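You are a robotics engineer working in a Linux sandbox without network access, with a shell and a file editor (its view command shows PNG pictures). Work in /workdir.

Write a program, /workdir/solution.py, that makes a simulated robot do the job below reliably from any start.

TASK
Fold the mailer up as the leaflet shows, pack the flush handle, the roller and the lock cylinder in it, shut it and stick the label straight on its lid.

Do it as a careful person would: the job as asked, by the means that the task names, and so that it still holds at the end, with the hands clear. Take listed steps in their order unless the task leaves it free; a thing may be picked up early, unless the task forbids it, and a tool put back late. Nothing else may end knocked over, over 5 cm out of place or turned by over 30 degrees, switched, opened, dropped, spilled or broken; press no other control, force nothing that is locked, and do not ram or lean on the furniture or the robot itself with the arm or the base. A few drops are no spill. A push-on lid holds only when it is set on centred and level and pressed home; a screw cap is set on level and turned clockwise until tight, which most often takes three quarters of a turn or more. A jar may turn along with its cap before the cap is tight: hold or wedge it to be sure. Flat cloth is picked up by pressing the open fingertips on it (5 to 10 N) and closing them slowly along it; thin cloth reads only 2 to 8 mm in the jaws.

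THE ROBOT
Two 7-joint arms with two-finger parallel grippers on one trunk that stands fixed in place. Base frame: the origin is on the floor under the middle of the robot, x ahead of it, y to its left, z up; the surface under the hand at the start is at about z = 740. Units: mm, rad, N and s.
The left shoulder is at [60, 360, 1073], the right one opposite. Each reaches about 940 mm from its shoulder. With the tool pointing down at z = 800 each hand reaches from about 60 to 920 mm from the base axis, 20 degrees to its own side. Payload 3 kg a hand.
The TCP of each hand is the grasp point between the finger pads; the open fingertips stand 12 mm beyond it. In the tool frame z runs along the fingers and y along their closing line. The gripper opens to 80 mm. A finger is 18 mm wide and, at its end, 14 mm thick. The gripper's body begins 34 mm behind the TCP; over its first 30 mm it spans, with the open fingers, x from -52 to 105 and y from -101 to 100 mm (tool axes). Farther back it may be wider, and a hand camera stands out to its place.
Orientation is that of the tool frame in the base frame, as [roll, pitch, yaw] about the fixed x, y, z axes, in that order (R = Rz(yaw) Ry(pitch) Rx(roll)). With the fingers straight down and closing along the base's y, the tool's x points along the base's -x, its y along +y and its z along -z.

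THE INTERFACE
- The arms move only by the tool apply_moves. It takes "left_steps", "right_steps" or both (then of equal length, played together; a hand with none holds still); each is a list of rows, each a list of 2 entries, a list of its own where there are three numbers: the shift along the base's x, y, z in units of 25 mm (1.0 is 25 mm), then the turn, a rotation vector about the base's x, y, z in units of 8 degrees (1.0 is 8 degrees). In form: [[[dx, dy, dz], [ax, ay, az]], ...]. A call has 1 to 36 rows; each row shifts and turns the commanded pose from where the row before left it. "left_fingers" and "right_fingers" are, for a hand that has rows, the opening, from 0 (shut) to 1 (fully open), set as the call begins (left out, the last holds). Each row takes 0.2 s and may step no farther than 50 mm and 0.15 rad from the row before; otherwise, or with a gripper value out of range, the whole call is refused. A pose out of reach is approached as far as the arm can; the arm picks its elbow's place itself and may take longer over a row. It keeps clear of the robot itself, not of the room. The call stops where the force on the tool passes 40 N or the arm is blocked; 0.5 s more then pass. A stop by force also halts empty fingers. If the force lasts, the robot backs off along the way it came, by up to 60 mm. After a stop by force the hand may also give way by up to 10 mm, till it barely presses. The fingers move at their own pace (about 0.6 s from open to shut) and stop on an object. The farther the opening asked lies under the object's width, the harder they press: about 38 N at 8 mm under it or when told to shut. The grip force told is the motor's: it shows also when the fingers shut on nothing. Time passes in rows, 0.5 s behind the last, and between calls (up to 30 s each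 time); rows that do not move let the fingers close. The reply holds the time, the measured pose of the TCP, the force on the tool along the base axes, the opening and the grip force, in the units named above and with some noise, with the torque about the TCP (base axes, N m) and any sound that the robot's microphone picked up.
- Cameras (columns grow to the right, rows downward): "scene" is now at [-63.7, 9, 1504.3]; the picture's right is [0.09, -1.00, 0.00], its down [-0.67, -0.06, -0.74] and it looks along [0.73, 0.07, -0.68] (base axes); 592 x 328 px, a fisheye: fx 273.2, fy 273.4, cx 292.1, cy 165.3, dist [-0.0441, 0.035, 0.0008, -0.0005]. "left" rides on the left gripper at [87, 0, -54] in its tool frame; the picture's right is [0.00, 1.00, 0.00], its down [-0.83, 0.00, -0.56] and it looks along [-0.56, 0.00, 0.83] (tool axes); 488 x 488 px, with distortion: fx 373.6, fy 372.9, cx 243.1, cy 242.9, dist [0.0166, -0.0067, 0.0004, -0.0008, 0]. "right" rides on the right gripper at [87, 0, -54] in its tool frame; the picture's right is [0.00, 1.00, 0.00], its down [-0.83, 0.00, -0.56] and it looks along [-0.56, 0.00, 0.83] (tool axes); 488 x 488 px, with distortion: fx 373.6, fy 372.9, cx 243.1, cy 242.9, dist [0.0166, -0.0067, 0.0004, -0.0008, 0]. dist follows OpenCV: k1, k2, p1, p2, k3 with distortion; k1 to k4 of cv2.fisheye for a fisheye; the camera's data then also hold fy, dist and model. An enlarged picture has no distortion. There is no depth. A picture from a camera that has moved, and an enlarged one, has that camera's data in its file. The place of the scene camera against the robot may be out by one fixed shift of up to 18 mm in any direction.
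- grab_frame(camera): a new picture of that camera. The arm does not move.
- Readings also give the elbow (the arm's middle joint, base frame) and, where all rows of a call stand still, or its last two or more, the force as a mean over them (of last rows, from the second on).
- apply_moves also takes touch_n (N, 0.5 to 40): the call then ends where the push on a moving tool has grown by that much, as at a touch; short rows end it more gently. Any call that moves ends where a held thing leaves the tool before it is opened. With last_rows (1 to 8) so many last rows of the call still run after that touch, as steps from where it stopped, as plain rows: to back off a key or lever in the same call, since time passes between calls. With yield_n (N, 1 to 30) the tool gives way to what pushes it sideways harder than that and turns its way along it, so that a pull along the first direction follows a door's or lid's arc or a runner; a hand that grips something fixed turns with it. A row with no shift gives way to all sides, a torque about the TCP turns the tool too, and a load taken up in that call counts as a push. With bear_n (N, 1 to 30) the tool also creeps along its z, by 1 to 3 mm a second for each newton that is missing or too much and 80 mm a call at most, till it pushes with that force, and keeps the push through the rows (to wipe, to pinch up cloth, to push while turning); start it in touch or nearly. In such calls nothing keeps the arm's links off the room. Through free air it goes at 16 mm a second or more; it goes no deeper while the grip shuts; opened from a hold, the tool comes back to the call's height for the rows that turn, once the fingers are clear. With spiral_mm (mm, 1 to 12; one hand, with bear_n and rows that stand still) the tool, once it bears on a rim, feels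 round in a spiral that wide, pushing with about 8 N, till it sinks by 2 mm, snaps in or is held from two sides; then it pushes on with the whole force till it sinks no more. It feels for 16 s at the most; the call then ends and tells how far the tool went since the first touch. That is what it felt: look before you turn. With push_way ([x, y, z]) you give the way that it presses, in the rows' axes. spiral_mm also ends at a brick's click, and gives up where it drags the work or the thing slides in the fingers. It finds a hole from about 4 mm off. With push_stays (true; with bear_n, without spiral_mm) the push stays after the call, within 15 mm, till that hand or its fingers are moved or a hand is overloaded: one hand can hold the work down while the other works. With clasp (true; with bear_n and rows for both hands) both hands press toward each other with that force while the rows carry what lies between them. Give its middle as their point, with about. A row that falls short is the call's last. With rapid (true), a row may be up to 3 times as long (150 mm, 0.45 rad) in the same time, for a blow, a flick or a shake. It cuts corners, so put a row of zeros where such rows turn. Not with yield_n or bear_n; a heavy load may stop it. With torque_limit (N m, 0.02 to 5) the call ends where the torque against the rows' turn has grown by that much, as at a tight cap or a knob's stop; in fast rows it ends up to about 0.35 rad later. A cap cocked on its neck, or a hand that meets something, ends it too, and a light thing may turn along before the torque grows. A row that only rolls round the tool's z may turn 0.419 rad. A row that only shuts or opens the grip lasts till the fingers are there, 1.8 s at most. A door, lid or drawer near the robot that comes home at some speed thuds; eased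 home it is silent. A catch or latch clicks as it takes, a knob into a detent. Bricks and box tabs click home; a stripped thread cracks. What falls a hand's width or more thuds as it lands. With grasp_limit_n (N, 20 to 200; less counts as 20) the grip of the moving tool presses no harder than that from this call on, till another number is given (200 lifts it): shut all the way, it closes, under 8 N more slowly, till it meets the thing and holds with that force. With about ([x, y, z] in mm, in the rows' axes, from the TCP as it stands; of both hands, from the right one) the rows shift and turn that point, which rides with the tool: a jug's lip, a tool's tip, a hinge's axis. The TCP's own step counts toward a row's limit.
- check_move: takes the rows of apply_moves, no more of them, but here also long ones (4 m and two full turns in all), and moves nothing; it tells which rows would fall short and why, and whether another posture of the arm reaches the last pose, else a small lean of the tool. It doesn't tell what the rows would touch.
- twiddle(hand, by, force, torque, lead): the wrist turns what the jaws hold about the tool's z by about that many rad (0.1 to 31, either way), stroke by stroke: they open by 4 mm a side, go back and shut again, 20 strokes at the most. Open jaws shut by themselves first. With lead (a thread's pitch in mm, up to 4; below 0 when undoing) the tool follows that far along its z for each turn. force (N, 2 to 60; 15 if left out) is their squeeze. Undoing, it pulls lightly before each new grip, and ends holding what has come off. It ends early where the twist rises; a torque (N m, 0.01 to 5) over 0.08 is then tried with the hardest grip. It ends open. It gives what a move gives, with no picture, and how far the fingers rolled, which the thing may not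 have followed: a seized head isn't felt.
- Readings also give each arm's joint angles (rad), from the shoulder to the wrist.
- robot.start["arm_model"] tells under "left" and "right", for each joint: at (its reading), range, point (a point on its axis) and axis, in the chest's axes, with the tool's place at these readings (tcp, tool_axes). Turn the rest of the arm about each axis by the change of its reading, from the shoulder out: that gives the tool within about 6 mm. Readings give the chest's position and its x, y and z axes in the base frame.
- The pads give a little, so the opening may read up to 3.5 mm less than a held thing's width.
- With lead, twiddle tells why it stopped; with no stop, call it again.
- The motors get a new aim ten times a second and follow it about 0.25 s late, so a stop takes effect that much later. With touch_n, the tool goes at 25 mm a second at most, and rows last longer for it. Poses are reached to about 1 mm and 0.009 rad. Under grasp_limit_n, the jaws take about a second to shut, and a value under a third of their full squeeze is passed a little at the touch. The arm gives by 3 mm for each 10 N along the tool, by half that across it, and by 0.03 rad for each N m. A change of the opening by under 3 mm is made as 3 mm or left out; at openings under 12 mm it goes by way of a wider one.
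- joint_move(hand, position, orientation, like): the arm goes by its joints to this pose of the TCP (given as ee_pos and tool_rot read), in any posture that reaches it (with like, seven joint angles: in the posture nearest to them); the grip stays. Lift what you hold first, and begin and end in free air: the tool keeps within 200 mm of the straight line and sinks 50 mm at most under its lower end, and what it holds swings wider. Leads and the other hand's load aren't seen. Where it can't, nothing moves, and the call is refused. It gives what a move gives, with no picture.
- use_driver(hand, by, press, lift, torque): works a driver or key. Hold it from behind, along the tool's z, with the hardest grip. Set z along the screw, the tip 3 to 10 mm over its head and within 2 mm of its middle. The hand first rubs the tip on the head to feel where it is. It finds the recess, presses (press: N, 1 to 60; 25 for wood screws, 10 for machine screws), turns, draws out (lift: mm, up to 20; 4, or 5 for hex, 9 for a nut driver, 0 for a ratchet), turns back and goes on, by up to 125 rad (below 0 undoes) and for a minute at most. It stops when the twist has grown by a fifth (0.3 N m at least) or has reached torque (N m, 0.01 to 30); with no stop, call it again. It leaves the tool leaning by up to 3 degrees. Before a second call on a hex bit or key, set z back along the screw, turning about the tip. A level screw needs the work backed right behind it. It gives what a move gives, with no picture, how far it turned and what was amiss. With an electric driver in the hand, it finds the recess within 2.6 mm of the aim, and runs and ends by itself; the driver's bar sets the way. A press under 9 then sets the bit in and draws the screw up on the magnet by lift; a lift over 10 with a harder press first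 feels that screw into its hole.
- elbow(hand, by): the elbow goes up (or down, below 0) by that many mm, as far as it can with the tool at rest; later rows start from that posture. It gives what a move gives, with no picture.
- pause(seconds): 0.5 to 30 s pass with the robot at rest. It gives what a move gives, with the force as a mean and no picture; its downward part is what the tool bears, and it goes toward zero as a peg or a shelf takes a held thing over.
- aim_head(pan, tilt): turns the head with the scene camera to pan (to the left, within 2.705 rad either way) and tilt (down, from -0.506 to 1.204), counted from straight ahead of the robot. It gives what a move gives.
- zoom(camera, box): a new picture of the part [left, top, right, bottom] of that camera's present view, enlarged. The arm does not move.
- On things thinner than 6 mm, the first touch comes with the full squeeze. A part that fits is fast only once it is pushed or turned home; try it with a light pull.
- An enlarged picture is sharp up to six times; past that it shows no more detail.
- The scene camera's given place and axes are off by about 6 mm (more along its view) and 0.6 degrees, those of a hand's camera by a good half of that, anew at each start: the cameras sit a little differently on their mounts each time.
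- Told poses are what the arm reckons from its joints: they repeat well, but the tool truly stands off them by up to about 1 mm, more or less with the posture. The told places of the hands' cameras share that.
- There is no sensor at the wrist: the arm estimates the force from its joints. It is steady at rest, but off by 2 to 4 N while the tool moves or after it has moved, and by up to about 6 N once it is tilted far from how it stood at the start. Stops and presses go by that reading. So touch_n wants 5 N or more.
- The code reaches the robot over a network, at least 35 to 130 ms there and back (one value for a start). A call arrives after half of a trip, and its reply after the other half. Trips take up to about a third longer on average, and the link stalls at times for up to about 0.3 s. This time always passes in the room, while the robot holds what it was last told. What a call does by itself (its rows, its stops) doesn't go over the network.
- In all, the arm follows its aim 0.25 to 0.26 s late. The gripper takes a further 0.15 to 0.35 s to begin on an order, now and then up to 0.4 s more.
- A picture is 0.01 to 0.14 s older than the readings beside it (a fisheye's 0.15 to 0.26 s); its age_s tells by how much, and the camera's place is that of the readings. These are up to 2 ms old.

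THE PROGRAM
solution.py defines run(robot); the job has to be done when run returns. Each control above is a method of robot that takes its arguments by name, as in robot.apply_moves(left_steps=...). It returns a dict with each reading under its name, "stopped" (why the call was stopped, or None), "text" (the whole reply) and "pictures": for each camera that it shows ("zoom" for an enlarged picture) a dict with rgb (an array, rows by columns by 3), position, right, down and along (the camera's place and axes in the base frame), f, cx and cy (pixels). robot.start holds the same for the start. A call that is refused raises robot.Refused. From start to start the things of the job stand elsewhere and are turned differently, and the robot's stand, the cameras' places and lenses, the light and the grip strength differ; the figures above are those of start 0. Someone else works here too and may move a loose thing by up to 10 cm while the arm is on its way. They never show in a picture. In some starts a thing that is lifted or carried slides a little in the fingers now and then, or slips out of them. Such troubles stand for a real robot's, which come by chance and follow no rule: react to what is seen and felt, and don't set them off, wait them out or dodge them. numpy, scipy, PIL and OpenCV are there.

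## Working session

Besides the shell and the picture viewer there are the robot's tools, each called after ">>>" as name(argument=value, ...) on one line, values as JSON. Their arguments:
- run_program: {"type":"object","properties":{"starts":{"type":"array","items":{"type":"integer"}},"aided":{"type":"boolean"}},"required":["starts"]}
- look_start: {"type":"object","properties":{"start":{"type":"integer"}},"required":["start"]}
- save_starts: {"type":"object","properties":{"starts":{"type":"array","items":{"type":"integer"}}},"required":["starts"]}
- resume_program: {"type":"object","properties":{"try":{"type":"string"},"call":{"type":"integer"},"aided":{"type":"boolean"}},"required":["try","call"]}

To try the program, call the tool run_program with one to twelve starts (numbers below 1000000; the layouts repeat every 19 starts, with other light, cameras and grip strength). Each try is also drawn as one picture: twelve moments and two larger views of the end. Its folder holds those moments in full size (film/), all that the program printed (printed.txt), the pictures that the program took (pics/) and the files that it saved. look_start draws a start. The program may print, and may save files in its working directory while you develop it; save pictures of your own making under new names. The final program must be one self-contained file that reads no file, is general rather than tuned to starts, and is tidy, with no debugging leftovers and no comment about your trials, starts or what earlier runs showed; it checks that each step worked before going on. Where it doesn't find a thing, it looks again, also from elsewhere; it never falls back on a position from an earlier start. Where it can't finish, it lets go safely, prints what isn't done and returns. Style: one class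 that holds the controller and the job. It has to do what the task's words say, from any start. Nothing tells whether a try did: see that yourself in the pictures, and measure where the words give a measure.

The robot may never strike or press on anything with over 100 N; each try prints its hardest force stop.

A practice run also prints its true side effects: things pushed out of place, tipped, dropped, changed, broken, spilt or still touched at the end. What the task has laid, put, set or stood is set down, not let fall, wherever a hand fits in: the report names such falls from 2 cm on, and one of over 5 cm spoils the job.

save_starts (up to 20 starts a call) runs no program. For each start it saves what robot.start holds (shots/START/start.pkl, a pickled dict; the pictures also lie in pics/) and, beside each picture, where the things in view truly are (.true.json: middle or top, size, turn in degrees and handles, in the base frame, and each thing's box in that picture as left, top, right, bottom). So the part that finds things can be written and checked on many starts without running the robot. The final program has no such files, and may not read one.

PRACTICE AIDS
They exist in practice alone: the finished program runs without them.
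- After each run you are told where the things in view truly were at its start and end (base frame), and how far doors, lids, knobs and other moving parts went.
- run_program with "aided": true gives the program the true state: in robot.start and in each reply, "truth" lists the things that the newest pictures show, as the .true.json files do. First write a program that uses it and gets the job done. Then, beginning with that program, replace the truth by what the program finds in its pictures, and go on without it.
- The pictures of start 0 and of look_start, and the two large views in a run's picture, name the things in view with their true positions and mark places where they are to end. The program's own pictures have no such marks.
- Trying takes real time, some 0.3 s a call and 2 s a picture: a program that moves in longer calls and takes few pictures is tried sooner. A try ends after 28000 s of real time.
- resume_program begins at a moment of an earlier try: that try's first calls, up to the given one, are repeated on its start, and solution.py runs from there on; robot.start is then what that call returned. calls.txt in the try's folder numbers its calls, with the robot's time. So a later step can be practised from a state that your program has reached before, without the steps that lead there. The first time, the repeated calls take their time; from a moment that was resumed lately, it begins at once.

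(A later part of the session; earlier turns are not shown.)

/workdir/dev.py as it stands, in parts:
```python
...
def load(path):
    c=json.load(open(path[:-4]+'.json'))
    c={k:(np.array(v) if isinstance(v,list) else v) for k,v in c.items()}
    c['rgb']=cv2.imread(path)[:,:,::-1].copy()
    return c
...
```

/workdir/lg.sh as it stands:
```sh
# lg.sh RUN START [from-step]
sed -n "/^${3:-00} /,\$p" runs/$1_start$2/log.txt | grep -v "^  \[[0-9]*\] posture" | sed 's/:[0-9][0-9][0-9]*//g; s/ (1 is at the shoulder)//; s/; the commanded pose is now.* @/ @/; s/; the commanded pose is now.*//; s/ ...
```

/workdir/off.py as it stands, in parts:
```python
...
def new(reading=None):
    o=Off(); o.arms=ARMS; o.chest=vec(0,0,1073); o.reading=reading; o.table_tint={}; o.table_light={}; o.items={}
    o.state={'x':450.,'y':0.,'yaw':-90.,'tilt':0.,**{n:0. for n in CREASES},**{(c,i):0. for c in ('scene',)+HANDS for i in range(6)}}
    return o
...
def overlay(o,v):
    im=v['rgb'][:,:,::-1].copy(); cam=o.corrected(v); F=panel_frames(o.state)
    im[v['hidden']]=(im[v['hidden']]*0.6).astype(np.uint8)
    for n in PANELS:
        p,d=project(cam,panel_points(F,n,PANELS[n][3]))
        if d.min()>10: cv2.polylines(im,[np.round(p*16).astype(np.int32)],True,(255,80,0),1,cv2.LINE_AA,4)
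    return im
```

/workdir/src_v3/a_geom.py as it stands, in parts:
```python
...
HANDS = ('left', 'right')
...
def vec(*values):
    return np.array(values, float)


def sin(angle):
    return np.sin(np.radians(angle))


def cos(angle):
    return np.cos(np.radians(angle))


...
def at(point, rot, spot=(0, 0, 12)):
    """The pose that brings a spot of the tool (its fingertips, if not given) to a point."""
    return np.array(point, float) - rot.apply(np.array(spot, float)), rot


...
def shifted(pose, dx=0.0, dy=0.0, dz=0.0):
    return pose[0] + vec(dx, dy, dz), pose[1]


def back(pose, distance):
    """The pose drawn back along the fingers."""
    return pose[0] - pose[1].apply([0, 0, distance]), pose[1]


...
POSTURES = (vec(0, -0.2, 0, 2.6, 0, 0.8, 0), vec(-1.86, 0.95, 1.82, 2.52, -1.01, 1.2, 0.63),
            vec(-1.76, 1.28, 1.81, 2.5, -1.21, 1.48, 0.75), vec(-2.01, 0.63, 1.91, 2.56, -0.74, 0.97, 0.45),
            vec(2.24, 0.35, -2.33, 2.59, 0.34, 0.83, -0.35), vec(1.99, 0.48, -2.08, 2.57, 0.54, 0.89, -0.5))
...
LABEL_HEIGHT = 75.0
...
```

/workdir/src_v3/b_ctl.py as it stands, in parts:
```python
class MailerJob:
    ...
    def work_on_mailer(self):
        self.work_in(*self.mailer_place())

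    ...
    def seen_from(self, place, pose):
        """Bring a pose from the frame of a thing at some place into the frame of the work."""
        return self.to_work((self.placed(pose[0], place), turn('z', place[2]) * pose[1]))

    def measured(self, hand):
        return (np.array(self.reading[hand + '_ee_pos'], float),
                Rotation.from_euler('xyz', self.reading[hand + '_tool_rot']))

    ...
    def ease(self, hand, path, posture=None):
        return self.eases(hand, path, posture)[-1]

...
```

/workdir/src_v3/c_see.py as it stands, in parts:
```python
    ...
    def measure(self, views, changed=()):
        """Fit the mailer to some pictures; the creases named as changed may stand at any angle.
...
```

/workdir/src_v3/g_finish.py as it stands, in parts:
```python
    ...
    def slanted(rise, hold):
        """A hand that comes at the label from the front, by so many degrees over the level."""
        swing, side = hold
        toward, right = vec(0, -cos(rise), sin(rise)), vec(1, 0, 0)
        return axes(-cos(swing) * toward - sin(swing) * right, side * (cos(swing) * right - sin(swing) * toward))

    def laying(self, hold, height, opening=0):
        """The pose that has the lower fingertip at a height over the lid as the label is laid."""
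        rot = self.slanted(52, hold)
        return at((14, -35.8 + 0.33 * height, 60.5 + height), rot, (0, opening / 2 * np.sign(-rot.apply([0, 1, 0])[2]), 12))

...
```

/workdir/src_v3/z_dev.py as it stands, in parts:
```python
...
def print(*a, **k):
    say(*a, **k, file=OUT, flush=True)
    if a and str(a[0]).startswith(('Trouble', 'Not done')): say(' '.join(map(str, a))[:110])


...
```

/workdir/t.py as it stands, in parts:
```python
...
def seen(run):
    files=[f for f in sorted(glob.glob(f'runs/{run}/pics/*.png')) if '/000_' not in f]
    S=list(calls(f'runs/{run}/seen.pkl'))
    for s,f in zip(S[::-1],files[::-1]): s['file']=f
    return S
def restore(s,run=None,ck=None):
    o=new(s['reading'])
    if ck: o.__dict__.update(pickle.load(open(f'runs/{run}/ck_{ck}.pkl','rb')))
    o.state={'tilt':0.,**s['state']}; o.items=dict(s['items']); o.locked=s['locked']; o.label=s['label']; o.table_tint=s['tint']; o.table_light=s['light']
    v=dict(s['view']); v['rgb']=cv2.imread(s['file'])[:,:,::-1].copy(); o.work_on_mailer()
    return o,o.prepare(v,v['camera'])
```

```bash
cd /workdir; cat > c4.py <<'E'
from t import *
st=pickle.load(open(f'shots/0/start.pkl','rb')); o=new(st); o.arms=st['arm_model']; o.hold=None; o.aim={h:o.measured(h) for h in HANDS}
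for place in ((402,-26,-90),(385,-51,-92),(442,16,-94),(403,25,-99),(496,102,-80),(460,-26,-97),(410,-110,-90)):
    o.state.update(x=place[0],y=place[1],yaw=place[2],back=90,lid=90,tuck=90); o.work_on_mailer()
    out=[]
    for hand,holds in (('right',((0,1),(20,1),(0,-1),(25,-1),(35,-1),(45,-1))),('left',((0,1),(-25,1),(-45,1),(0,-1),(-20,-1)))):
        for hold in holds:
            path=[o.laying(hold,110),shifted(o.laying(hold,18),dy=-40)]
            es=[o.ease(hand,path,p) for p in POSTURES]
            out.append('%s %.2f/%d'%(hold,max(es),np.argmax(es)))
        out.append('\n        ')
    print(place,*out)
E
python3 c4.py; W=250 sh lg.sh 091 31 21 | head -8;  grep -n "posture\|unreach" runs/091_start31/log.txt | tail -12 | cut -c1-250
```

```text
(402, -26, -90) (0, 1) 0.74/4 (20, 1) 0.37/2 (0, -1) 0.68/5 (25, -1) 0.36/5 (35, -1) -0.79/5 (45, -1) -0.31/0 
         (0, 1) 0.67/5 (-25, 1) 0.73/5 (-45, 1) -0.85/5 (0, -1) 0.98/2 (-20, -1) 0.65/2 
        
(385, -51, -92) (0, 1) 0.79/4 (20, 1) 0.37/2 (0, -1) 0.68/5 (25, -1) -0.24/5 (35, -1) -1.60/5 (45, -1) -0.71/0 
         (0, 1) 0.45/5 (-25, 1) 0.78/5 (-45, 1) -0.92/5 (0, -1) 0.92/2 (-20, -1) 0.59/2 
        
(442, 16, -94) (0, 1) 1.00/1 (20, 1) 0.91/2 (0, -1) 0.58/4 (25, -1) 0.60/5 (35, -1) -0.32/5 (45, -1) -0.56/5 
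         (0, 1) 0.57/5 (-25, 1) 0.67/5 (-45, 1) 0.69/0 (0, -1) 1.00/1 (-20, -1) 0.87/2 
        
(403, 25, -99) (0, 1) 0.93/3 (20, 1) 0.48/2 (0, -1) -1.04/5 (25, -1) 0.75/5 (35, -1) -0.74/5 (45, -1) -2.17/5 
         (0, 1) 0.64/5 (-25, 1) 0.79/5 (-45, 1) 0.75/0 (0, -1) 0.63/5 (-20, -1) 0.36/2 
        
(496, 102, -80) (0, 1) 1.00/1 (20, 1) 1.00/1 (0, -1) 0.34/4 (25, -1) 0.44/5 (35, -1) 0.60/5 (45, -1) 0.73/0 
         (0, 1) 0.37/5 (-25, 1) 0.55/5 (-45, 1) 0.19/0 (0, -1) 1.00/1 (-20, -1) 0.99/1 
        
(460, -26, -97) (0, 1) 1.00/1 (20, 1) 0.83/2 (0, -1) 0.54/4 (25, -1) 0.58/5 (35, -1) -0.47/5 (45, -1) -0.39/5 
         (0, 1) 0.45/5 (-25, 1) 0.57/5 (-45, 1) 0.71/0 (0, -1) 1.00/1 (-20, -1) 1.00/1 
        
(410, -110, -90) (0, 1) 0.51/5 (20, 1) 0.33/3 (0, -1) 0.47/5 (25, -1) -0.63/5 (35, -1) 0.05/5 (45, -1) 0.79/0 
         (0, 1) -0.61/5 (-25, 1) 0.52/5 (-45, 1) -0.72/5 (0, -1) 1.00/1 (-20, -1) 1.00/1 
        
21 sticking the label on @536 t=1102 cpu=32
  [537] label 60.5 None ([429.0, -385.0, 815.0], -90.0, 0, 'rel 4') 
  [538] label 75.0 None ([429.0, -385.0, 815.0], -90.0, 0, 'rel 4') 
  [541] label 75.0 [ 429.2 -384.1  269.7] ([429.0, -385.0, 815.0], -90.0, 0, 'rel 4') mine 3.8
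  [544] suit right 0.34 True [ 371. -410.  872.] suit < peel_label < put_label_on
  [545] suit right 0.34 True [ 371. -410.  872.] peel_label < put_label_on
  [546] ease right 0.33 [ 0.2 -0.3 -0.5  3.   1.6  0.4 -0.4] travel < peel_label < put_label_on
  [548] STOP stopped in row 1 (right hand): the force on the tool passed its limit at 40 N (the reading @ peel_label < put_label_on
39:  [144] posture left 2 off 0.05
41:  [146] posture right 2 off 0.05
57:  [232] posture right 2 off 0.04
58:  [239] posture left 3 off 0.02
62:  [254] posture left 2 off 0.05
66:  [275] posture right 2 off 0.05
81:  [326] posture right 0 off 0.01
100:  [397] posture left 0 off 0.01
103:  [408] posture left 1 off 0.02
115:  [487] posture right 1 off 0.02
116:  [493] posture left 2 off 0.05
129:  [543] posture right 0 off 0.01
```

```bash
cd /workdir; cat > c4.py <<'E'
from t import *
st=pickle.load(open(f'shots/0/start.pkl','rb')); o=new(st); o.arms=st['arm_model']; o.hold=None; o.aim={h:o.measured(h) for h in HANDS}
def laying(hold,rise,height):
    rot=o.slanted(rise,hold); return at((14,-35.8+0.33*height,60.5+height),rot)
for place in ((402,-26,-90),(385,-51,-92),(442,16,-94),(410,-110,-90),(480,-26,-90),(520,-26,-90)):
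    o.state.update(x=place[0],y=place[1],yaw=place[2],back=90,lid=90,tuck=90); o.work_on_mailer()
    for rise in (52,64,76):
        out=[]
        for hold in ((0,1),(20,1),(0,-1),(25,-1),(35,-1),(45,-1)):
            path=[laying(hold,rise,110),shifted(laying(hold,rise,18),dy=-40)]
            es=[o.ease('right',path,p) for p in POSTURES]
            out.append('%s %.2f/%d'%(hold,max(es),np.argmax(es)))
        print(place,rise,*out)
E
python3 c4.py; cat > c3.py <<'E'
from t import *
import json
for K in (0,3,6,9,11,12,13,14,16):
    st=pickle.load(open(f'shots/{K}/start.pkl','rb')); o=new(st); o.arms=st['arm_model']
    for f in glob.glob(f'shots/{K}/pics/*.true.json'):
        for t in json.load(open(f))['things']:
            if t['name']=='label': lab=vec(*t['centre'][:2],t['yaw'])
    o.state.update(x=450,y=-20,yaw=-90,back=90,lid=90,tuck=90); o.work_on_mailer(); o.label=lab; o.hold=None; o.aim={h:o.measured(h) for h in HANDS}
    def path(rise,hold):
        grip = at((0, -22.5 - 11 * cos(rise), LABEL_HEIGHT + 11 * sin(rise)), o.slanted(rise, hold))
        peel = [shifted(grip, 0, dy, dz) for dy, dz in ((1, 12), (6, 30), (18, 55), (32, 90))]
        return [o.seen_from(o.label, pose) for pose in (back(grip, 50), grip, *peel)]
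    for rise in (38,48,58,70):
        print('%2d'%K,lab,rise,*['%s %5.2f'%(hold,max(o.ease('right',path(rise,hold),p) for p in POSTURES)) for hold in ((0,1),(20,1),(0,-1),(25,-1),(35,-1),(45,-1))],flush=True)
E
python3 c3.py
```

```text
(402, -26, -90) 52 (0, 1) 0.74/4 (20, 1) 0.37/2 (0, -1) 0.68/5 (25, -1) 0.36/5 (35, -1) -0.79/5 (45, -1) -0.31/0
(402, -26, -90) 64 (0, 1) 0.90/2 (20, 1) 0.46/2 (0, -1) 0.75/5 (25, -1) 0.90/5 (35, -1) 0.90/5 (45, -1) 0.71/0
(402, -26, -90) 76 (0, 1) 1.00/1 (20, 1) 1.00/1 (0, -1) 0.86/4 (25, -1) 0.91/5 (35, -1) 0.99/5 (45, -1) 0.86/0
(385, -51, -92) 52 (0, 1) 0.79/4 (20, 1) 0.37/2 (0, -1) 0.68/5 (25, -1) -0.24/5 (35, -1) -1.60/5 (45, -1) -0.71/0
(385, -51, -92) 64 (0, 1) 0.55/5 (20, 1) 0.26/2 (0, -1) 0.88/5 (25, -1) 0.87/5 (35, -1) 0.83/5 (45, -1) 0.71/0
(385, -51, -92) 76 (0, 1) 1.00/1 (20, 1) 0.47/2 (0, -1) 0.97/4 (25, -1) 1.00/5 (35, -1) 0.95/5 (45, -1) 0.85/0
(442, 16, -94) 52 (0, 1) 1.00/1 (20, 1) 0.91/2 (0, -1) 0.58/4 (25, -1) 0.60/5 (35, -1) -0.32/5 (45, -1) -0.56/5
(442, 16, -94) 64 (0, 1) 1.00/1 (20, 1) 1.00/1 (0, -1) 0.60/4 (25, -1) 0.65/5 (35, -1) 0.74/5 (45, -1) 0.65/5
(442, 16, -94) 76 (0, 1) 1.00/1 (20, 1) 1.00/1 (0, -1) 0.62/4 (25, -1) 0.70/5 (35, -1) 0.81/5 (45, -1) 0.77/0
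(410, -110, -90) 52 (0, 1) 0.51/5 (20, 1) 0.33/3 (0, -1) 0.47/5 (25, -1) -0.63/5 (35, -1) 0.05/5 (45, -1) 0.79/0
(410, -110, -90) 64 (0, 1) 0.49/4 (20, 1) 0.33/3 (0, -1) 0.82/5 (25, -1) 0.81/5 (35, -1) 0.65/0 (45, -1) 0.87/0
(410, -110, -90) 76 (0, 1) 0.35/1 (20, 1) 0.39/3 (0, -1) 0.73/5 (25, -1) 0.97/5 (35, -1) 0.75/5 (45, -1) 1.00/0
(480, -26, -90) 52 (0, 1) 1.00/1 (20, 1) 1.00/1 (0, -1) 0.44/5 (25, -1) 0.62/5 (35, -1) 0.63/5 (45, -1) 0.71/0
(480, -26, -90) 64 (0, 1) 1.00/1 (20, 1) 1.00/1 (0, -1) 0.55/4 (25, -1) 0.72/5 (35, -1) 0.65/5 (45, -1) 0.79/0
(480, -26, -90) 76 (0, 1) 1.00/1 (20, 1) 1.00/1 (0, -1) 0.70/4 (25, -1) 0.80/5 (35, -1) 0.82/3 (45, -1) 0.94/0
(520, -26, -90) 52 (0, 1) 1.00/1 (20, 1) 1.00/1 (0, -1) 0.30/4 (25, -1) 0.59/5 (35, -1) 0.44/5 (45, -1) 0.75/0
(520, -26, -90) 64 (0, 1) 1.00/1 (20, 1) 1.00/1 (0, -1) 0.55/4 (25, -1) 0.71/5 (35, -1) 0.58/0 (45, -1) 0.83/0
(520, -26, -90) 76 (0, 1) 1.00/1 (20, 1) 1.00/1 (0, -1) 0.69/4 (25, -1) 0.79/5 (35, -1) 0.87/3 (45, -1) 1.00/3
 0 [ 359. -407.  -96.] 38 (0, 1) -3.82 (20, 1) -2.87 (0, -1) -2.67 (25, -1) -1.68 (35, -1) -0.89 (45, -1) -0.04
 0 [ 359. -407.  -96.] 48 (0, 1) -1.72 (20, 1) -2.91 (0, -1) -1.55 (25, -1) -1.68 (35, -1) -0.82 (45, -1)  0.11
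 0 [ 359. -407.  -96.] 58 (0, 1) -2.33 (20, 1) -1.75 (0, -1) -2.76 (25, -1) -1.46 (35, -1) -0.56 (45, -1)  0.36
 0 [ 359. -407.  -96.] 70 (0, 1) -3.00 (20, 1) -1.16 (0, -1) -1.59 (25, -1) -0.73 (35, -1)  0.03 (45, -1)  0.74
 3 [ 354. -407.  -86.] 38 (0, 1) -1.95 (20, 1) -2.71 (0, -1) -2.10 (25, -1) -1.10 (35, -1) -0.25 (45, -1)  0.43
 3 [ 354. -407.  -86.] 48 (0, 1) -1.79 (20, 1) -2.71 (0, -1) -2.28 (25, -1) -1.12 (35, -1) -0.10 (45, -1)  0.74
 3 [ 354. -407.  -86.] 58 (0, 1) -2.70 (20, 1) -1.37 (0, -1) -1.01 (25, -1) -0.85 (35, -1)  0.14 (45, -1)  0.91
 3 [ 354. -407.  -86.] 70 (0, 1) -2.01 (20, 1) -0.84 (0, -1) -1.72 (25, -1) -0.24 (35, -1)  0.56 (45, -1)  1.00
 6 [ 478. -473. -118.] 38 (0, 1)  0.27 (20, 1) -0.49 (0, -1)  0.36 (25, -1)  0.37 (35, -1)  0.65 (45, -1)  0.85
 6 [ 478. -473. -118.] 48 (0, 1)  0.27 (20, 1)  0.54 (0, -1)  0.37 (25, -1)  0.45 (35, -1)  0.74 (45, -1)  0.96
 6 [ 478. -473. -118.] 58 (0, 1)  0.31 (20, 1)  0.36 (0, -1)  0.30 (25, -1)  0.35 (35, -1)  0.84 (45, -1)  1.00
 6 [ 478. -473. -118.] 70 (0, 1)  0.18 (20, 1)  0.47 (0, -1)  0.11 (25, -1) -1.74 (35, -1) -3.93 (45, -1)  1.00
 9 [ 399. -534. -117.] 38 (0, 1) -1.66 (20, 1) -0.04 (0, -1) -1.74 (25, -1) -0.19 (35, -1)  0.42 (45, -1)  0.31
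 9 [ 399. -534. -117.] 48 (0, 1) -0.29 (20, 1)  0.22 (0, -1) -0.35 (25, -1)  0.30 (35, -1)  0.59 (45, -1)  0.75
 9 [ 399. -534. -117.] 58 (0, 1) -0.67 (20, 1) -0.92 (0, -1) -1.10 (25, -1)  0.45 (35, -1)  0.96 (45, -1)  1.00
 9 [ 399. -534. -117.] 70 (0, 1) -1.18 (20, 1) -0.09 (0, -1) -1.25 (25, -1) -5.49 (35, -1) -6.93 (45, -1)  1.00
11 [ 414. -530.  -71.] 38 (0, 1) -0.20 (20, 1)  0.69 (0, -1)  0.84 (25, -1)  1.00 (35, -1)  1.00 (45, -1)  1.00
11 [ 414. -530.  -71.] 48 (0, 1) -0.18 (20, 1)  0.71 (0, -1)  0.90 (25, -1)  1.00 (35, -1)  1.00 (45, -1)  1.00
11 [ 414. -530.  -71.] 58 (0, 1)  0.01 (20, 1)  1.00 (0, -1)  0.71 (25, -1)  1.00 (35, -1)  1.00 (45, -1)  1.00
11 [ 414. -530.  -71.] 70 (0, 1)  0.43 (20, 1)  1.00 (0, -1)  0.53 (25, -1)  1.00 (35, -1)  1.00 (45, -1)  1.00
12 [ 429. -385.  -90.] 38 (0, 1) -1.68 (20, 1) -0.15 (0, -1) -1.32 (25, -1) -0.15 (35, -1)  0.50 (45, -1)  1.00
12 [ 429. -385.  -90.] 48 (0, 1) -0.40 (20, 1) -0.61 (0, -1) -1.27 (25, -1)  0.15 (35, -1)  0.60 (45, -1)  1.00
12 [ 429. -385.  -90.] 58 (0, 1) -0.79 (20, 1) -0.95 (0, -1) -1.82 (25, -1)  0.35 (35, -1)  0.96 (45, -1)  1.00
12 [ 429. -385.  -90.] 70 (0, 1) -1.16 (20, 1)  0.64 (0, -1) -0.24 (25, -1)  0.85 (35, -1)  1.00 (45, -1)  1.00
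13 [ 405. -416.  -93.] 38 (0, 1) -1.81 (20, 1) -1.31 (0, -1) -1.39 (25, -1) -0.45 (35, -1)  0.29 (45, -1)  0.94
13 [ 405. -416.  -93.] 48 (0, 1) -0.68 (20, 1) -1.52 (0, -1) -0.58 (25, -1) -0.26 (35, -1)  0.36 (45, -1)  1.00
13 [ 405. -416.  -93.] 58 (0, 1) -1.27 (20, 1) -0.97 (0, -1)  0.09 (25, -1) -0.06 (35, -1)  0.68 (45, -1)  1.00
13 [ 405. -416.  -93.] 70 (0, 1) -1.67 (20, 1)  0.23 (0, -1) -0.15 (25, -1)  0.59 (35, -1)  1.00 (45, -1)  1.00
14 [ 406. -482.  -69.] 38 (0, 1) -1.03 (20, 1)  0.70 (0, -1)  0.30 (25, -1)  0.99 (35, -1)  1.00 (45, -1)  1.00
14 [ 406. -482.  -69.] 48 (0, 1) -1.07 (20, 1)  0.72 (0, -1)  0.32 (25, -1)  1.00 (35, -1)  1.00 (45, -1)  1.00
14 [ 406. -482.  -69.] 58 (0, 1) -0.84 (20, 1)  0.71 (0, -1)  0.49 (25, -1)  1.00 (35, -1)  1.00 (45, -1)  1.00
14 [ 406. -482.  -69.] 70 (0, 1) -0.29 (20, 1)  0.94 (0, -1)  0.50 (25, -1)  1.00 (35, -1)  1.00 (45, -1)  1.00
16 [ 405. -501.  -73.] 38 (0, 1) -1.05 (20, 1)  0.69 (0, -1)  0.39 (25, -1)  0.83 (35, -1)  1.00 (45, -1)  1.00
16 [ 405. -501.  -73.] 48 (0, 1) -1.04 (20, 1)  0.72 (0, -1)  0.40 (25, -1)  1.00 (35, -1)  1.00 (45, -1)  1.00
16 [ 405. -501.  -73.] 58 (0, 1) -0.77 (20, 1)  0.72 (0, -1)  0.59 (25, -1)  1.00 (35, -1)  1.00 (45, -1)  1.00
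16 [ 405. -501.  -73.] 70 (0, 1) -0.20 (20, 1)  1.00 (0, -1)  0.48 (25, -1)  1.00 (35, -1)  1.00 (45, -1)  1.00
```

```bash
cd /workdir; grep -H "in_tray" runs/091_start*/log.txt | sed 's/runs.091_//; s/.log.txt://' | awk '{print}' | sort -k4,5 | cut -c1-120; grep -H -B1 -A1 "set_down" runs/091_start*/log.txt | grep " l p" | cut -c1-140
```

```text
start19  [533] in_tray flush handle True (array([-35.1,   8.1,  11. ]), 0, 0)
start20  [421] in_tray flush handle True (array([-36.5,   9. ,  11. ]), 0, 0)
start21  [437] in_tray flush handle True (array([-35.2,   8.6,  11. ]), 0, 0)
start22  [458] in_tray flush handle True (array([-29.7,   8.8,  11. ]), 0, 0)
start24  [431] in_tray flush handle True (array([-33.9,   8.6,  11. ]), 0, 0)
start26  [449] in_tray flush handle True (array([-32.7,   6.9,  11. ]), 0, -1)
start28  [444] in_tray flush handle True (array([-33.6,   7.5,  11. ]), 0, 0)
start31  [442] in_tray flush handle True (array([-29.3,   8.5,  11. ]), 0, 0)
start32  [460] in_tray flush handle True (array([-36.6,   8.8,  11. ]), 0, 1)
start34  [388] in_tray flush handle True (array([-37.4,   7.1,  11. ]), 0, 0)
start19  [575] in_tray lock cylinder True (array([-22.3, -30.5,  10. ]), 8, 1)
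start20  [464] in_tray lock cylinder True (array([-20.9, -31. ,  10. ]), 8, 0)
start21  [482] in_tray lock cylinder True (array([-19.6, -31.2,  10. ]), 8, 1)
start22  [500] in_tray lock cylinder True (array([-18.9, -26.9,  10. ]), 8, 0)
start24  [473] in_tray lock cylinder True (array([-20.7, -30.2,  10. ]), 8, 0)
start26  [491] in_tray lock cylinder True (array([-18.9, -29.7,  10. ]), 8, 0)
start28  [697] in_tray lock cylinder True (array([-19.1, -31.4,  10. ]), 8, 0)
start31  [484] in_tray lock cylinder True (array([-19.9, -27.1,  10. ]), 8, 1)
start32  [533] in_tray lock cylinder True (array([-21.4, -30.5,  10. ]), 8, 0)
start34  [430] in_tray lock cylinder True (array([-21. , -33.4,  10. ]), 8, 2)
start19  [554] in_tray roller True (array([56.8,  6.2, 11. ]), 0, 89)
start20  [443] in_tray roller True (array([64. , 11.6, 11. ]), 0, -89)
start21  [458] in_tray roller True (array([66.9, 11.4, 11. ]), 0, -88)
start22  [479] in_tray roller True (array([58. ,  6.1, 11. ]), 0, 89)
start24  [452] in_tray roller True (array([67.3, 10.8, 11. ]), 0, 89)
start26  [470] in_tray roller True (array([68.1, 10.6, 11. ]), 0, 88)
start28  [675] in_tray roller True (array([55.3,  4.8, 11. ]), 0, 88)
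start31  [463] in_tray roller True (array([63. , 13.2, 11. ]), 0, 89)
start32  [508] in_tray roller True (array([66.1, 10.4, 11. ]), 0, -89)
start34  [409] in_tray roller True (array([65.4,  9.5, 11. ]), 0, -87)
runs/091_start19/log.txt-        l p[-53.   5.  39.] e[ -0.2  -0.5 -47.8] F[-0.  1. -1.] o31.8 q[-0.5  1.   1.2  2.3 -1.7  0.9  0.2]
runs/091_start26/log.txt-        l p[-54.   5.  39.] e[ -0.5  -0.5 -47.6] F[ 1. -0.  2.] o31.8 q[-0.8  1.   1.2  2.4 -1.7  0.9 -0. ]
runs/091_start32/log.txt-        l p[-53.   5.  40.] e[ -0.2  -0.  -46.3] F[-0.  0. -1.] o31.6 q[-0.5  1.   1.1  2.3 -1.6  0.9  0.1]
```

```bash
cd /workdir; for s in 19 20 21 22 23 24 26 28 31 32 34; do echo "== $s"; sh lg.sh 091 $s 00 | sed '/^13 folding/,$d' | grep -E "Trouble|STOP|!|unreach|False" | grep -v "left the tool @ roll_side" | cut -c1-170 | head -14; done
```

```text
== 19
Trouble in making room: the roller could not be taken
  [185] ! left hand out of reach, approached as far as the arm can: row 3 (row 3: joint 4 at its end; short by 9.0 mm and 0.0 rad) slide_blank < make_room
Trouble in making room: a hand fell short of its way
  [187] ! right hand out of reach, approached as far as the arm can: row 6 (row 6: joint 7 at its end; short by 6.0 mm and 0.035 rad) park < get_clear
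  [412] STOP stopped in row 1 (right hand): the force on the tool passed its limit at 40 N (the reading @ roll_side < fold_right_side
  [450] STOP stopped in row 1 (left hand): the force on the tool passed its limit at 40 N (the readings @ roll_side < fold_left_side
== 20
== 21
Trouble in standing the front wall upright: not folded far enough: front
== 22
Trouble in standing the front wall upright: not folded far enough: front
== 23
== 24
  [333] STOP stopped in row 2 (left hand): the force on the tool passed its limit at 40 N (the readings @ roll_side < fold_left_side
  [335] STOP stopped in row 1 (left hand): the force on the tool passed its limit at 40 N (the readings @ roll_side < fold_left_side
  [337] STOP stopped in row 1 (left hand): the force on the tool passed its limit at 40 N (the readings @ roll_side < fold_left_side
== 26
  [313] STOP stopped in row 1 (right hand): the force on the tool passed its limit at 40 N (the reading @ roll_side < fold_right_side
  [315] STOP stopped in row 1 (right hand): the force on the tool passed its limit at 40 N (the reading @ roll_side < fold_right_side
  [351] STOP stopped in row 1 (left hand): the force on the tool passed its limit at 40 N (the readings @ roll_side < fold_left_side
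== 28
Trouble in creasing the right inner wall: not folded far enough: right inner
  [321] STOP stopped in row 1 (right hand): the force on the tool passed its limit at 40 N (the reading @ roll_side < fold_right_side
== 31
  [316] STOP stopped in row 1 (right hand): the force on the tool passed its limit at 40 N (the reading @ roll_side < fold_right_side
  [318] STOP stopped in row 2 (right hand): the force on the tool passed its limit at 40 N (the reading @ roll_side < fold_right_side
  [355] STOP stopped in row 1 (left hand): the force on the tool passed its limit at 40 N (the readings @ roll_side < fold_left_side
  [359] STOP stopped in row 2 (left hand): the force on the tool passed its limit at 40 N (the readings @ roll_side < fold_left_side
  [361] STOP stopped in row 2 (left hand): the force on the tool passed its limit at 40 N (the readings @ roll_side < fold_left_side
== 32
Trouble in making room: the roller could not be taken
  [338] STOP stopped in row 1 (right hand): the force on the tool passed its limit at 40 N (the reading @ roll_side < fold_right_side
  [340] STOP stopped in row 1 (right hand): the force on the tool passed its limit at 40 N (the reading @ roll_side < fold_right_side
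  [377] STOP stopped in row 1 (left hand): the force on the tool passed its limit at 40 N (the readings @ roll_side < fold_left_side
== 34
  [303] STOP stopped in row 1 (left hand): the force on the tool passed its limit at 40 N (the readings @ roll_side < fold_left_side
  [305] STOP stopped in row 2 (left hand): the force on the tool passed its limit at 40 N (the readings @ roll_side < fold_left_side
```

```bash
cd /workdir; for s in 19 20 21 22 23 24 26 28 31 32 34; do echo "== $s" $(sh lg.sh 091 $s 02 | sed '/^12 rolling/,$d' | grep -E "^[01][0-9] |look" | sed -E 's/^([01][0-9]) .*/[\1]/; s/.*look 0\.([0-9]+) moved\[[^]]*\] err\[[^]]*\]//' | tr -s ' ' | tr '\n' ' ' | sed 's/front=/f=/g; s/inner=/i=/g; s/back=/b=/g'); done
```

```text
== 19 [02] [03] Ltop=8(-2) Li=92(+4) [04] Li=85(+7) Ri=86(+7) [05] Li=85(+7) Ri=86(+6) [06] Li=85(+6) Ri=86(+7) [07] Ri=86(+7) [08] Ri=74(+2) [09] [10] Li=74(+1) [11] f=83(+0) b=27(-2) Rbe=86(+2) Rfe=80(+2) Rtop=5(+3)
== 20 [02] Ri=92(+3) [03] Ltop=9(-3) Li=92(+4) Ri=83(+8) [04] Li=84(+8) Ri=84(+6) [05] Li=84(+7) [06] Li=84(+7) [07] Li=84(+6) [08] Li=74(+1) [09] Ri=74(+1) [10] [11] f=83(+0) b=23(-3) Rbe=87(+0) Rfe=80(-1) Rtop=6(+0)
== 21 [02] Rtop=8(-2) Ri=92(+3) [03] Ri=83(+8) [04] Ltop=5(-3) Li=84(+9) [05] Li=84(+8) Rbe=88(-1) [06] Li=84(+7) [07] Li=84(+7) [08] Li=84(+7) Rfe=-1(+0) Ri=74(+1) Li=84(+7) Rfe=-1(+0) Li=84(+7) Rfe=-1(-1) [09] Li=84(+7) [10] Li=74(+2) Rfe=80(+1) [11] f=82(-1) b=24(-2) Router=90(+0) Rtop=86(+3)
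== 22 [02] Ri=92(+4) [03] Ri=83(+9) [04] Li=85(+8) [05] Li=85(+7) [06] Li=85(+7) [07] Li=85(+7) [08] Li=85(+7) Ri=74(+1) Li=85(+7) Li=85(+7) [09] Li=85(+7) [10] Li=74(+1) [11] f=82(+0) b=24(-2) Rbe=86(-1) Rfe=79(-1) Rtop=6(+1)
== 23 [02] Rtop=9(-3) Ri=92(+5) [03] Li=92(+5) Ri=83(+14) [04] Ltop=6(-5) Li=84(+8) Ri=85(+7) [05] Li=84(+8) Ri=85(+7) [06] Li=84(+8) Ri=85(+7) [07] Li=84(+8) Ri=85(+6) [08] Lfe=-1(-2) Li=84(+8) Rfe=-1(-1) Ri=74(+2) [09] Li=84(+7) Rbe=87(+1) [10] Li=74(+2) Rfe=80(+1) [11] f=82(+0) b=23(-1) Router=90(+0) Rtop=84(+5)
== 24 [02] Ri=92(+6) [03] Ltop=8(-2) Li=92(+4) Ri=84(+10) [04] Li=85(+7) Rtop=6(-5) Ri=84(+8) [05] Li=85(+7) Ri=84(+7) [06] Li=85(+6) Ri=84(+7) [07] Li=85(+6) Ri=84(+7) [08] Li=85(+7) Ri=74(+2) [09] Li=85(+6) [10] Li=74(+1) [11] f=82(-1) b=27(-2) Rbe=86(+1) Rfe=80(+2)
== 26 [02] [03] Li=92(+3) [04] Li=85(+7) [05] Li=85(+6) [06] [07] [08] Li=74(+1) [09] [10] [11] f=84(+0) b=27(-2) Rbe=87(+0) Rfe=79(-1) Rtop=6(+0) Ri=72(+1)
== 28 [02] Ri=1(-4) Ri=1(-4) Rtop=9(-3) Ri=92(+4) [03] Ri=83(+8) [04] Ltop=5(-2) Li=86(+8) Ri=84(+6) [05] Li=86(+7) Rbe=87(+0) [06] Li=86(+6) Ri=84(+6) [07] Li=86(+6) [08] Li=86(+6) Rfe=-1(-1) Ri=74(+1) [09] Li=86(+6) [10] Li=74(+1) Rfe=80(+1) [11] f=84(+0) b=27(-1) Router=90(+0) Rtop=80(+10) Ri=99(-10)
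== 31 [02] Ri=92(+3) [03] Ltop=8(-2) Li=92(+3) Ri=83(+8) [04] Li=84(+8) Rtop=6(-5) [05] Li=84(+7) [06] Li=84(+6) [07] Li=84(+7) [08] Li=74(+1) [09] Ri=74(+1) [10] [11] f=84(+0) b=27(-3) Rbe=87(+0) Rfe=79(-1)
== 32 [02] Ri=92(+7) [03] Ltop=10(-4) Li=92(+5) Ri=83(+13) [04] Li=84(+9) Ri=84(+9) [05] Li=84(+8) Ri=84(+9) [06] Li=84(+8) Ri=84(+9) [07] Li=84(+7) Ri=84(+9) [08] Li=84(+7) Ri=74(+3) [09] [10] Li=74(+2) [11] f=83(+0) b=27(-2) Rbe=86(+2) Rfe=80(+3) Rtop=6(+3)
== 34 [02] Ri=92(+5) [03] Ri=83(+11) [04] Li=84(+8) Ri=85(+8) [05] Li=84(+7) Ri=85(+8) [06] Li=84(+7) Ri=85(+8) [07] Li=84(+7) Ri=85(+8) [08] Ri=74(+2) [09] [10] Li=74(+2) [11] f=83(+0) b=26(-1) Rbe=87(+2) Rfe=79(+3) Rtop=5(+4)
```

```bash
cd /workdir; python3 - <<'E'
from t import *
for s in (19,20,21,22,23,24,26,28,31,32,34):
    out=[]
    for ck in ('07','08','09','10','11','12'):
        d=pickle.load(open(f'runs/091_start{s}/ck_{ck}.pkl','rb')); out.append('%.0f'%d['state']['front'])
    print(s,out,'lbe/rbe/lfe/rfe',[round(pickle.load(open(f'runs/091_start{s}/ck_11.pkl','rb'))['state'][k]) for k in ('left back ear','right back ear','left front ear','right front ear')])
for s in (21,22):
  for x in seen(f'091_start{s}'):
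    if 'crank' in x['where'] or 'hold_handle' in x['where'] or 'review' in x['where']:
        if 170<x['view']['n']<290: print(s,x['view']['n'],x['file'][-14:],round(x['state']['front']),x['truth'].get('mailer front wall',{}).get('now'),x['where'][:70])
E
cat src/c_see.py | sed -n '/def fit/,$p' | head -150
```

```text
19 ['47', '74', '84', '83', '83', '90'] lbe/rbe/lfe/rfe [85, 87, 79, 83]
20 ['48', '73', '84', '84', '83', '90'] lbe/rbe/lfe/rfe [87, 86, 82, 78]
21 ['46', '72', '83', '82', '81', '90'] lbe/rbe/lfe/rfe [87, 88, 82, 81]
22 ['47', '74', '83', '82', '82', '90'] lbe/rbe/lfe/rfe [87, 85, 84, 78]
23 ['46', '72', '83', '82', '81', '90'] lbe/rbe/lfe/rfe [89, 88, 81, 81]
24 ['47', '74', '84', '82', '81', '90'] lbe/rbe/lfe/rfe [86, 88, 80, 82]
26 ['48', '74', '84', '84', '84', '90'] lbe/rbe/lfe/rfe [87, 87, 81, 78]
28 ['47', '74', '84', '83', '83', '90'] lbe/rbe/lfe/rfe [87, 88, 81, 81]
31 ['48', '75', '85', '84', '84', '90'] lbe/rbe/lfe/rfe [86, 87, 81, 79]
32 ['48', '74', '84', '83', '82', '90'] lbe/rbe/lfe/rfe [85, 88, 78, 83]
34 ['48', '74', '84', '83', '82', '90'] lbe/rbe/lfe/rfe [87, 89, 79, 82]
    def fit(self, views, doubt, reaches, skip=()):
        """Fit the values named in doubt (name: likely error) to the edges in some pictures.

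        The panels in skip don't count. Returns the share of the edges in sight that were met.
        """
        keys, spread = list(doubt), np.array(list(doubt.values()), float)
        state, change = dict(self.state), np.zeros(len(keys))

        def changed(by):
            return {**self.state, **{k: self.state[k] + v for k, v in zip(keys, by * spread)}}

        for reach in reaches:
            matches = [m for m in (self.match_edges(view, state, reach, skip) for view in views) if m]
            if sum(len(m['rows']) for m in matches) < 10:
                return 0.0
            errors = self.edge_errors(matches, state)
            slopes = np.stack([(self.edge_errors(matches, changed(change + step)) - errors) / 0.01
                               for step in 0.01 * np.eye(len(keys))], 1)
            step = np.zeros(len(keys))
            for width in np.geomspace(reach, reach / 4, 6):
                weights = 0.5 / (1 + ((errors + slopes @ step) / width) ** 2) ** 2
                information = slopes.T @ (slopes * weights[:, None]) + np.eye(len(keys))
                step = -np.linalg.solve(information, slopes.T @ (weights * errors) + change)
            change = change + step
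            state = changed(change)
        self.state = state
        return (np.abs(errors + slopes @ step) < 1.8).sum() / max(sum(m['seen'] for m in matches), 1)

    def agreement(self, view, state):
        """How well a picture bears out a state, as an area in square mm."""
        camera, frames = self.corrected(view), panel_frames(state)
        pixels, depth = project(camera, rim_points(frames))
        card = np.nansum(2 * self.cardness(view)[self.silhouette(camera, frames) > 0] - 1)
        pixels = pixels[self.flutes_in_sight(camera['position'], frames)]
        pixels = pixels[np.unique(pixels // 4, axis=0, return_index=True)[1]]
        dark = np.nansum(np.minimum(sample(self.darkness(view), pixels[None], np.nan), 0.5) - 0.25) if len(pixels) else 0
        return card * (depth.mean() / camera['f']) ** 2 + 120 * dark

    def scan(self, views, name):
        """Try all angles of a crease, and take another if the pictures clearly ask for it."""
        now = self.state[name]
        least, most = (-75, 110) if 'front ear' in name else {'lid': (-99, 93), 'tilt': (0, 40)}.get(name, (-3, 110))
        angles = [now, *np.arange(least, most, 3.0)]
        self.state[name] = max(angles, key=lambda angle: -abs(angle - now) - 60 * (angle != now) + sum(
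            self.agreement(view, {**self.state, name: angle}) for view in views))

    def measure(self, views, changed=()):
        """Fit the mailer to some pictures; the creases named as changed may stand at any angle.

        Returns the share of the edges in sight that were met.
        """
        place = {'x': 5, 'y': 5, 'yaw': 2}
        moved = set(changed)
        for name in CREASES:
            if PANELS[name][0] in moved:
                moved.add(name)
        self.fit(views, place, (10, 5), moved)
        for name in changed:
            self.scan(views, name)
        creases = {name: 3 for name in CREASES if name not in self.locked}
        return self.fit(views, {**place, **creases, **dict.fromkeys(changed, 6)}, (6, 3, 2))
```

```bash
cd /workdir; python3 - <<'E'
from t import *
ims=[]
for s in (21,22):
  c=[pickle.load(open(f'runs/091_start{s}/ck_{ck}.pkl','rb'))['n'] for ck in ('08','09')]
  for x in seen(f'091_start{s}'):
        if c[0]<=x['view']['n']<=c[1]+2:
            o,v=restore(x); f0=o.state['front']
            ch=['front','left front ear','right front ear']
            sh=o.measure([v],ch)
            print(s,x['view']['n'],x['file'][-14:],round(f0),'->',[round(o.state[k]) for k in ch],'%.2f'%sh,x['truth'].get('mailer front wall',{}).get('now'),x['where'][15:70])
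            if o.state['front']<79 and f0>80: ims.append(np.hstack([v['rgb'][:,:,::-1],overlay(o,v)]))
if ims: cv2.imwrite('v/a.png',np.vstack([cv2.resize(i,(1400,int(i.shape[0]*1400/i.shape[1]))) for i in ims[:2]]))
E
```

```text
21 195 s/232_zoom.png 74 -> [72, -1, -1] 0.87 None mailer_picture:682 < look:1037 < look:2054
21 198 s/235_zoom.png 72 -> [72, 0, -1] 0.89 72.5 mailer_picture:682 < unmoved:1048 < unmoved:2066
21 215 s/254_zoom.png 84 -> [57, -1, -1] 0.87 None mailer_picture:682 < look:1037 < look:2054
21 217 s/256_zoom.png 57 -> [57, -1, -1] 0.86 None mailer_picture:682 < look:1037 < look:2054
21 220 s/259_zoom.png 57 -> [57, 0, -1] 0.87 83.4 mailer_picture:682 < unmoved:1048 < unmoved:2066
21 237 s/278_zoom.png 84 -> [83, -3, -3] 0.88 None mailer_picture:682 < look:1037 < look:2054
22 212 s/248_zoom.png 74 -> [74, -2, -1] 0.89 None mailer_picture:682 < look:1037 < look:2054
22 215 s/251_zoom.png 74 -> [74, -1, 1] 0.88 74.2 mailer_picture:682 < unmoved:1048 < unmoved:2066
22 232 s/270_zoom.png 84 -> [57, -1, -1] 0.86 None mailer_picture:682 < look:1037 < look:2054
22 234 s/272_zoom.png 57 -> [57, -1, -1] 0.87 None mailer_picture:682 < look:1037 < look:2054
22 237 s/275_zoom.png 57 -> [57, 0, -1] 0.86 83.2 mailer_picture:682 < unmoved:1048 < unmoved:2066
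22 254 s/294_zoom.png 84 -> [83, -3, 1] 0.87 None mailer_picture:682 < look:1037 < look:2054
```

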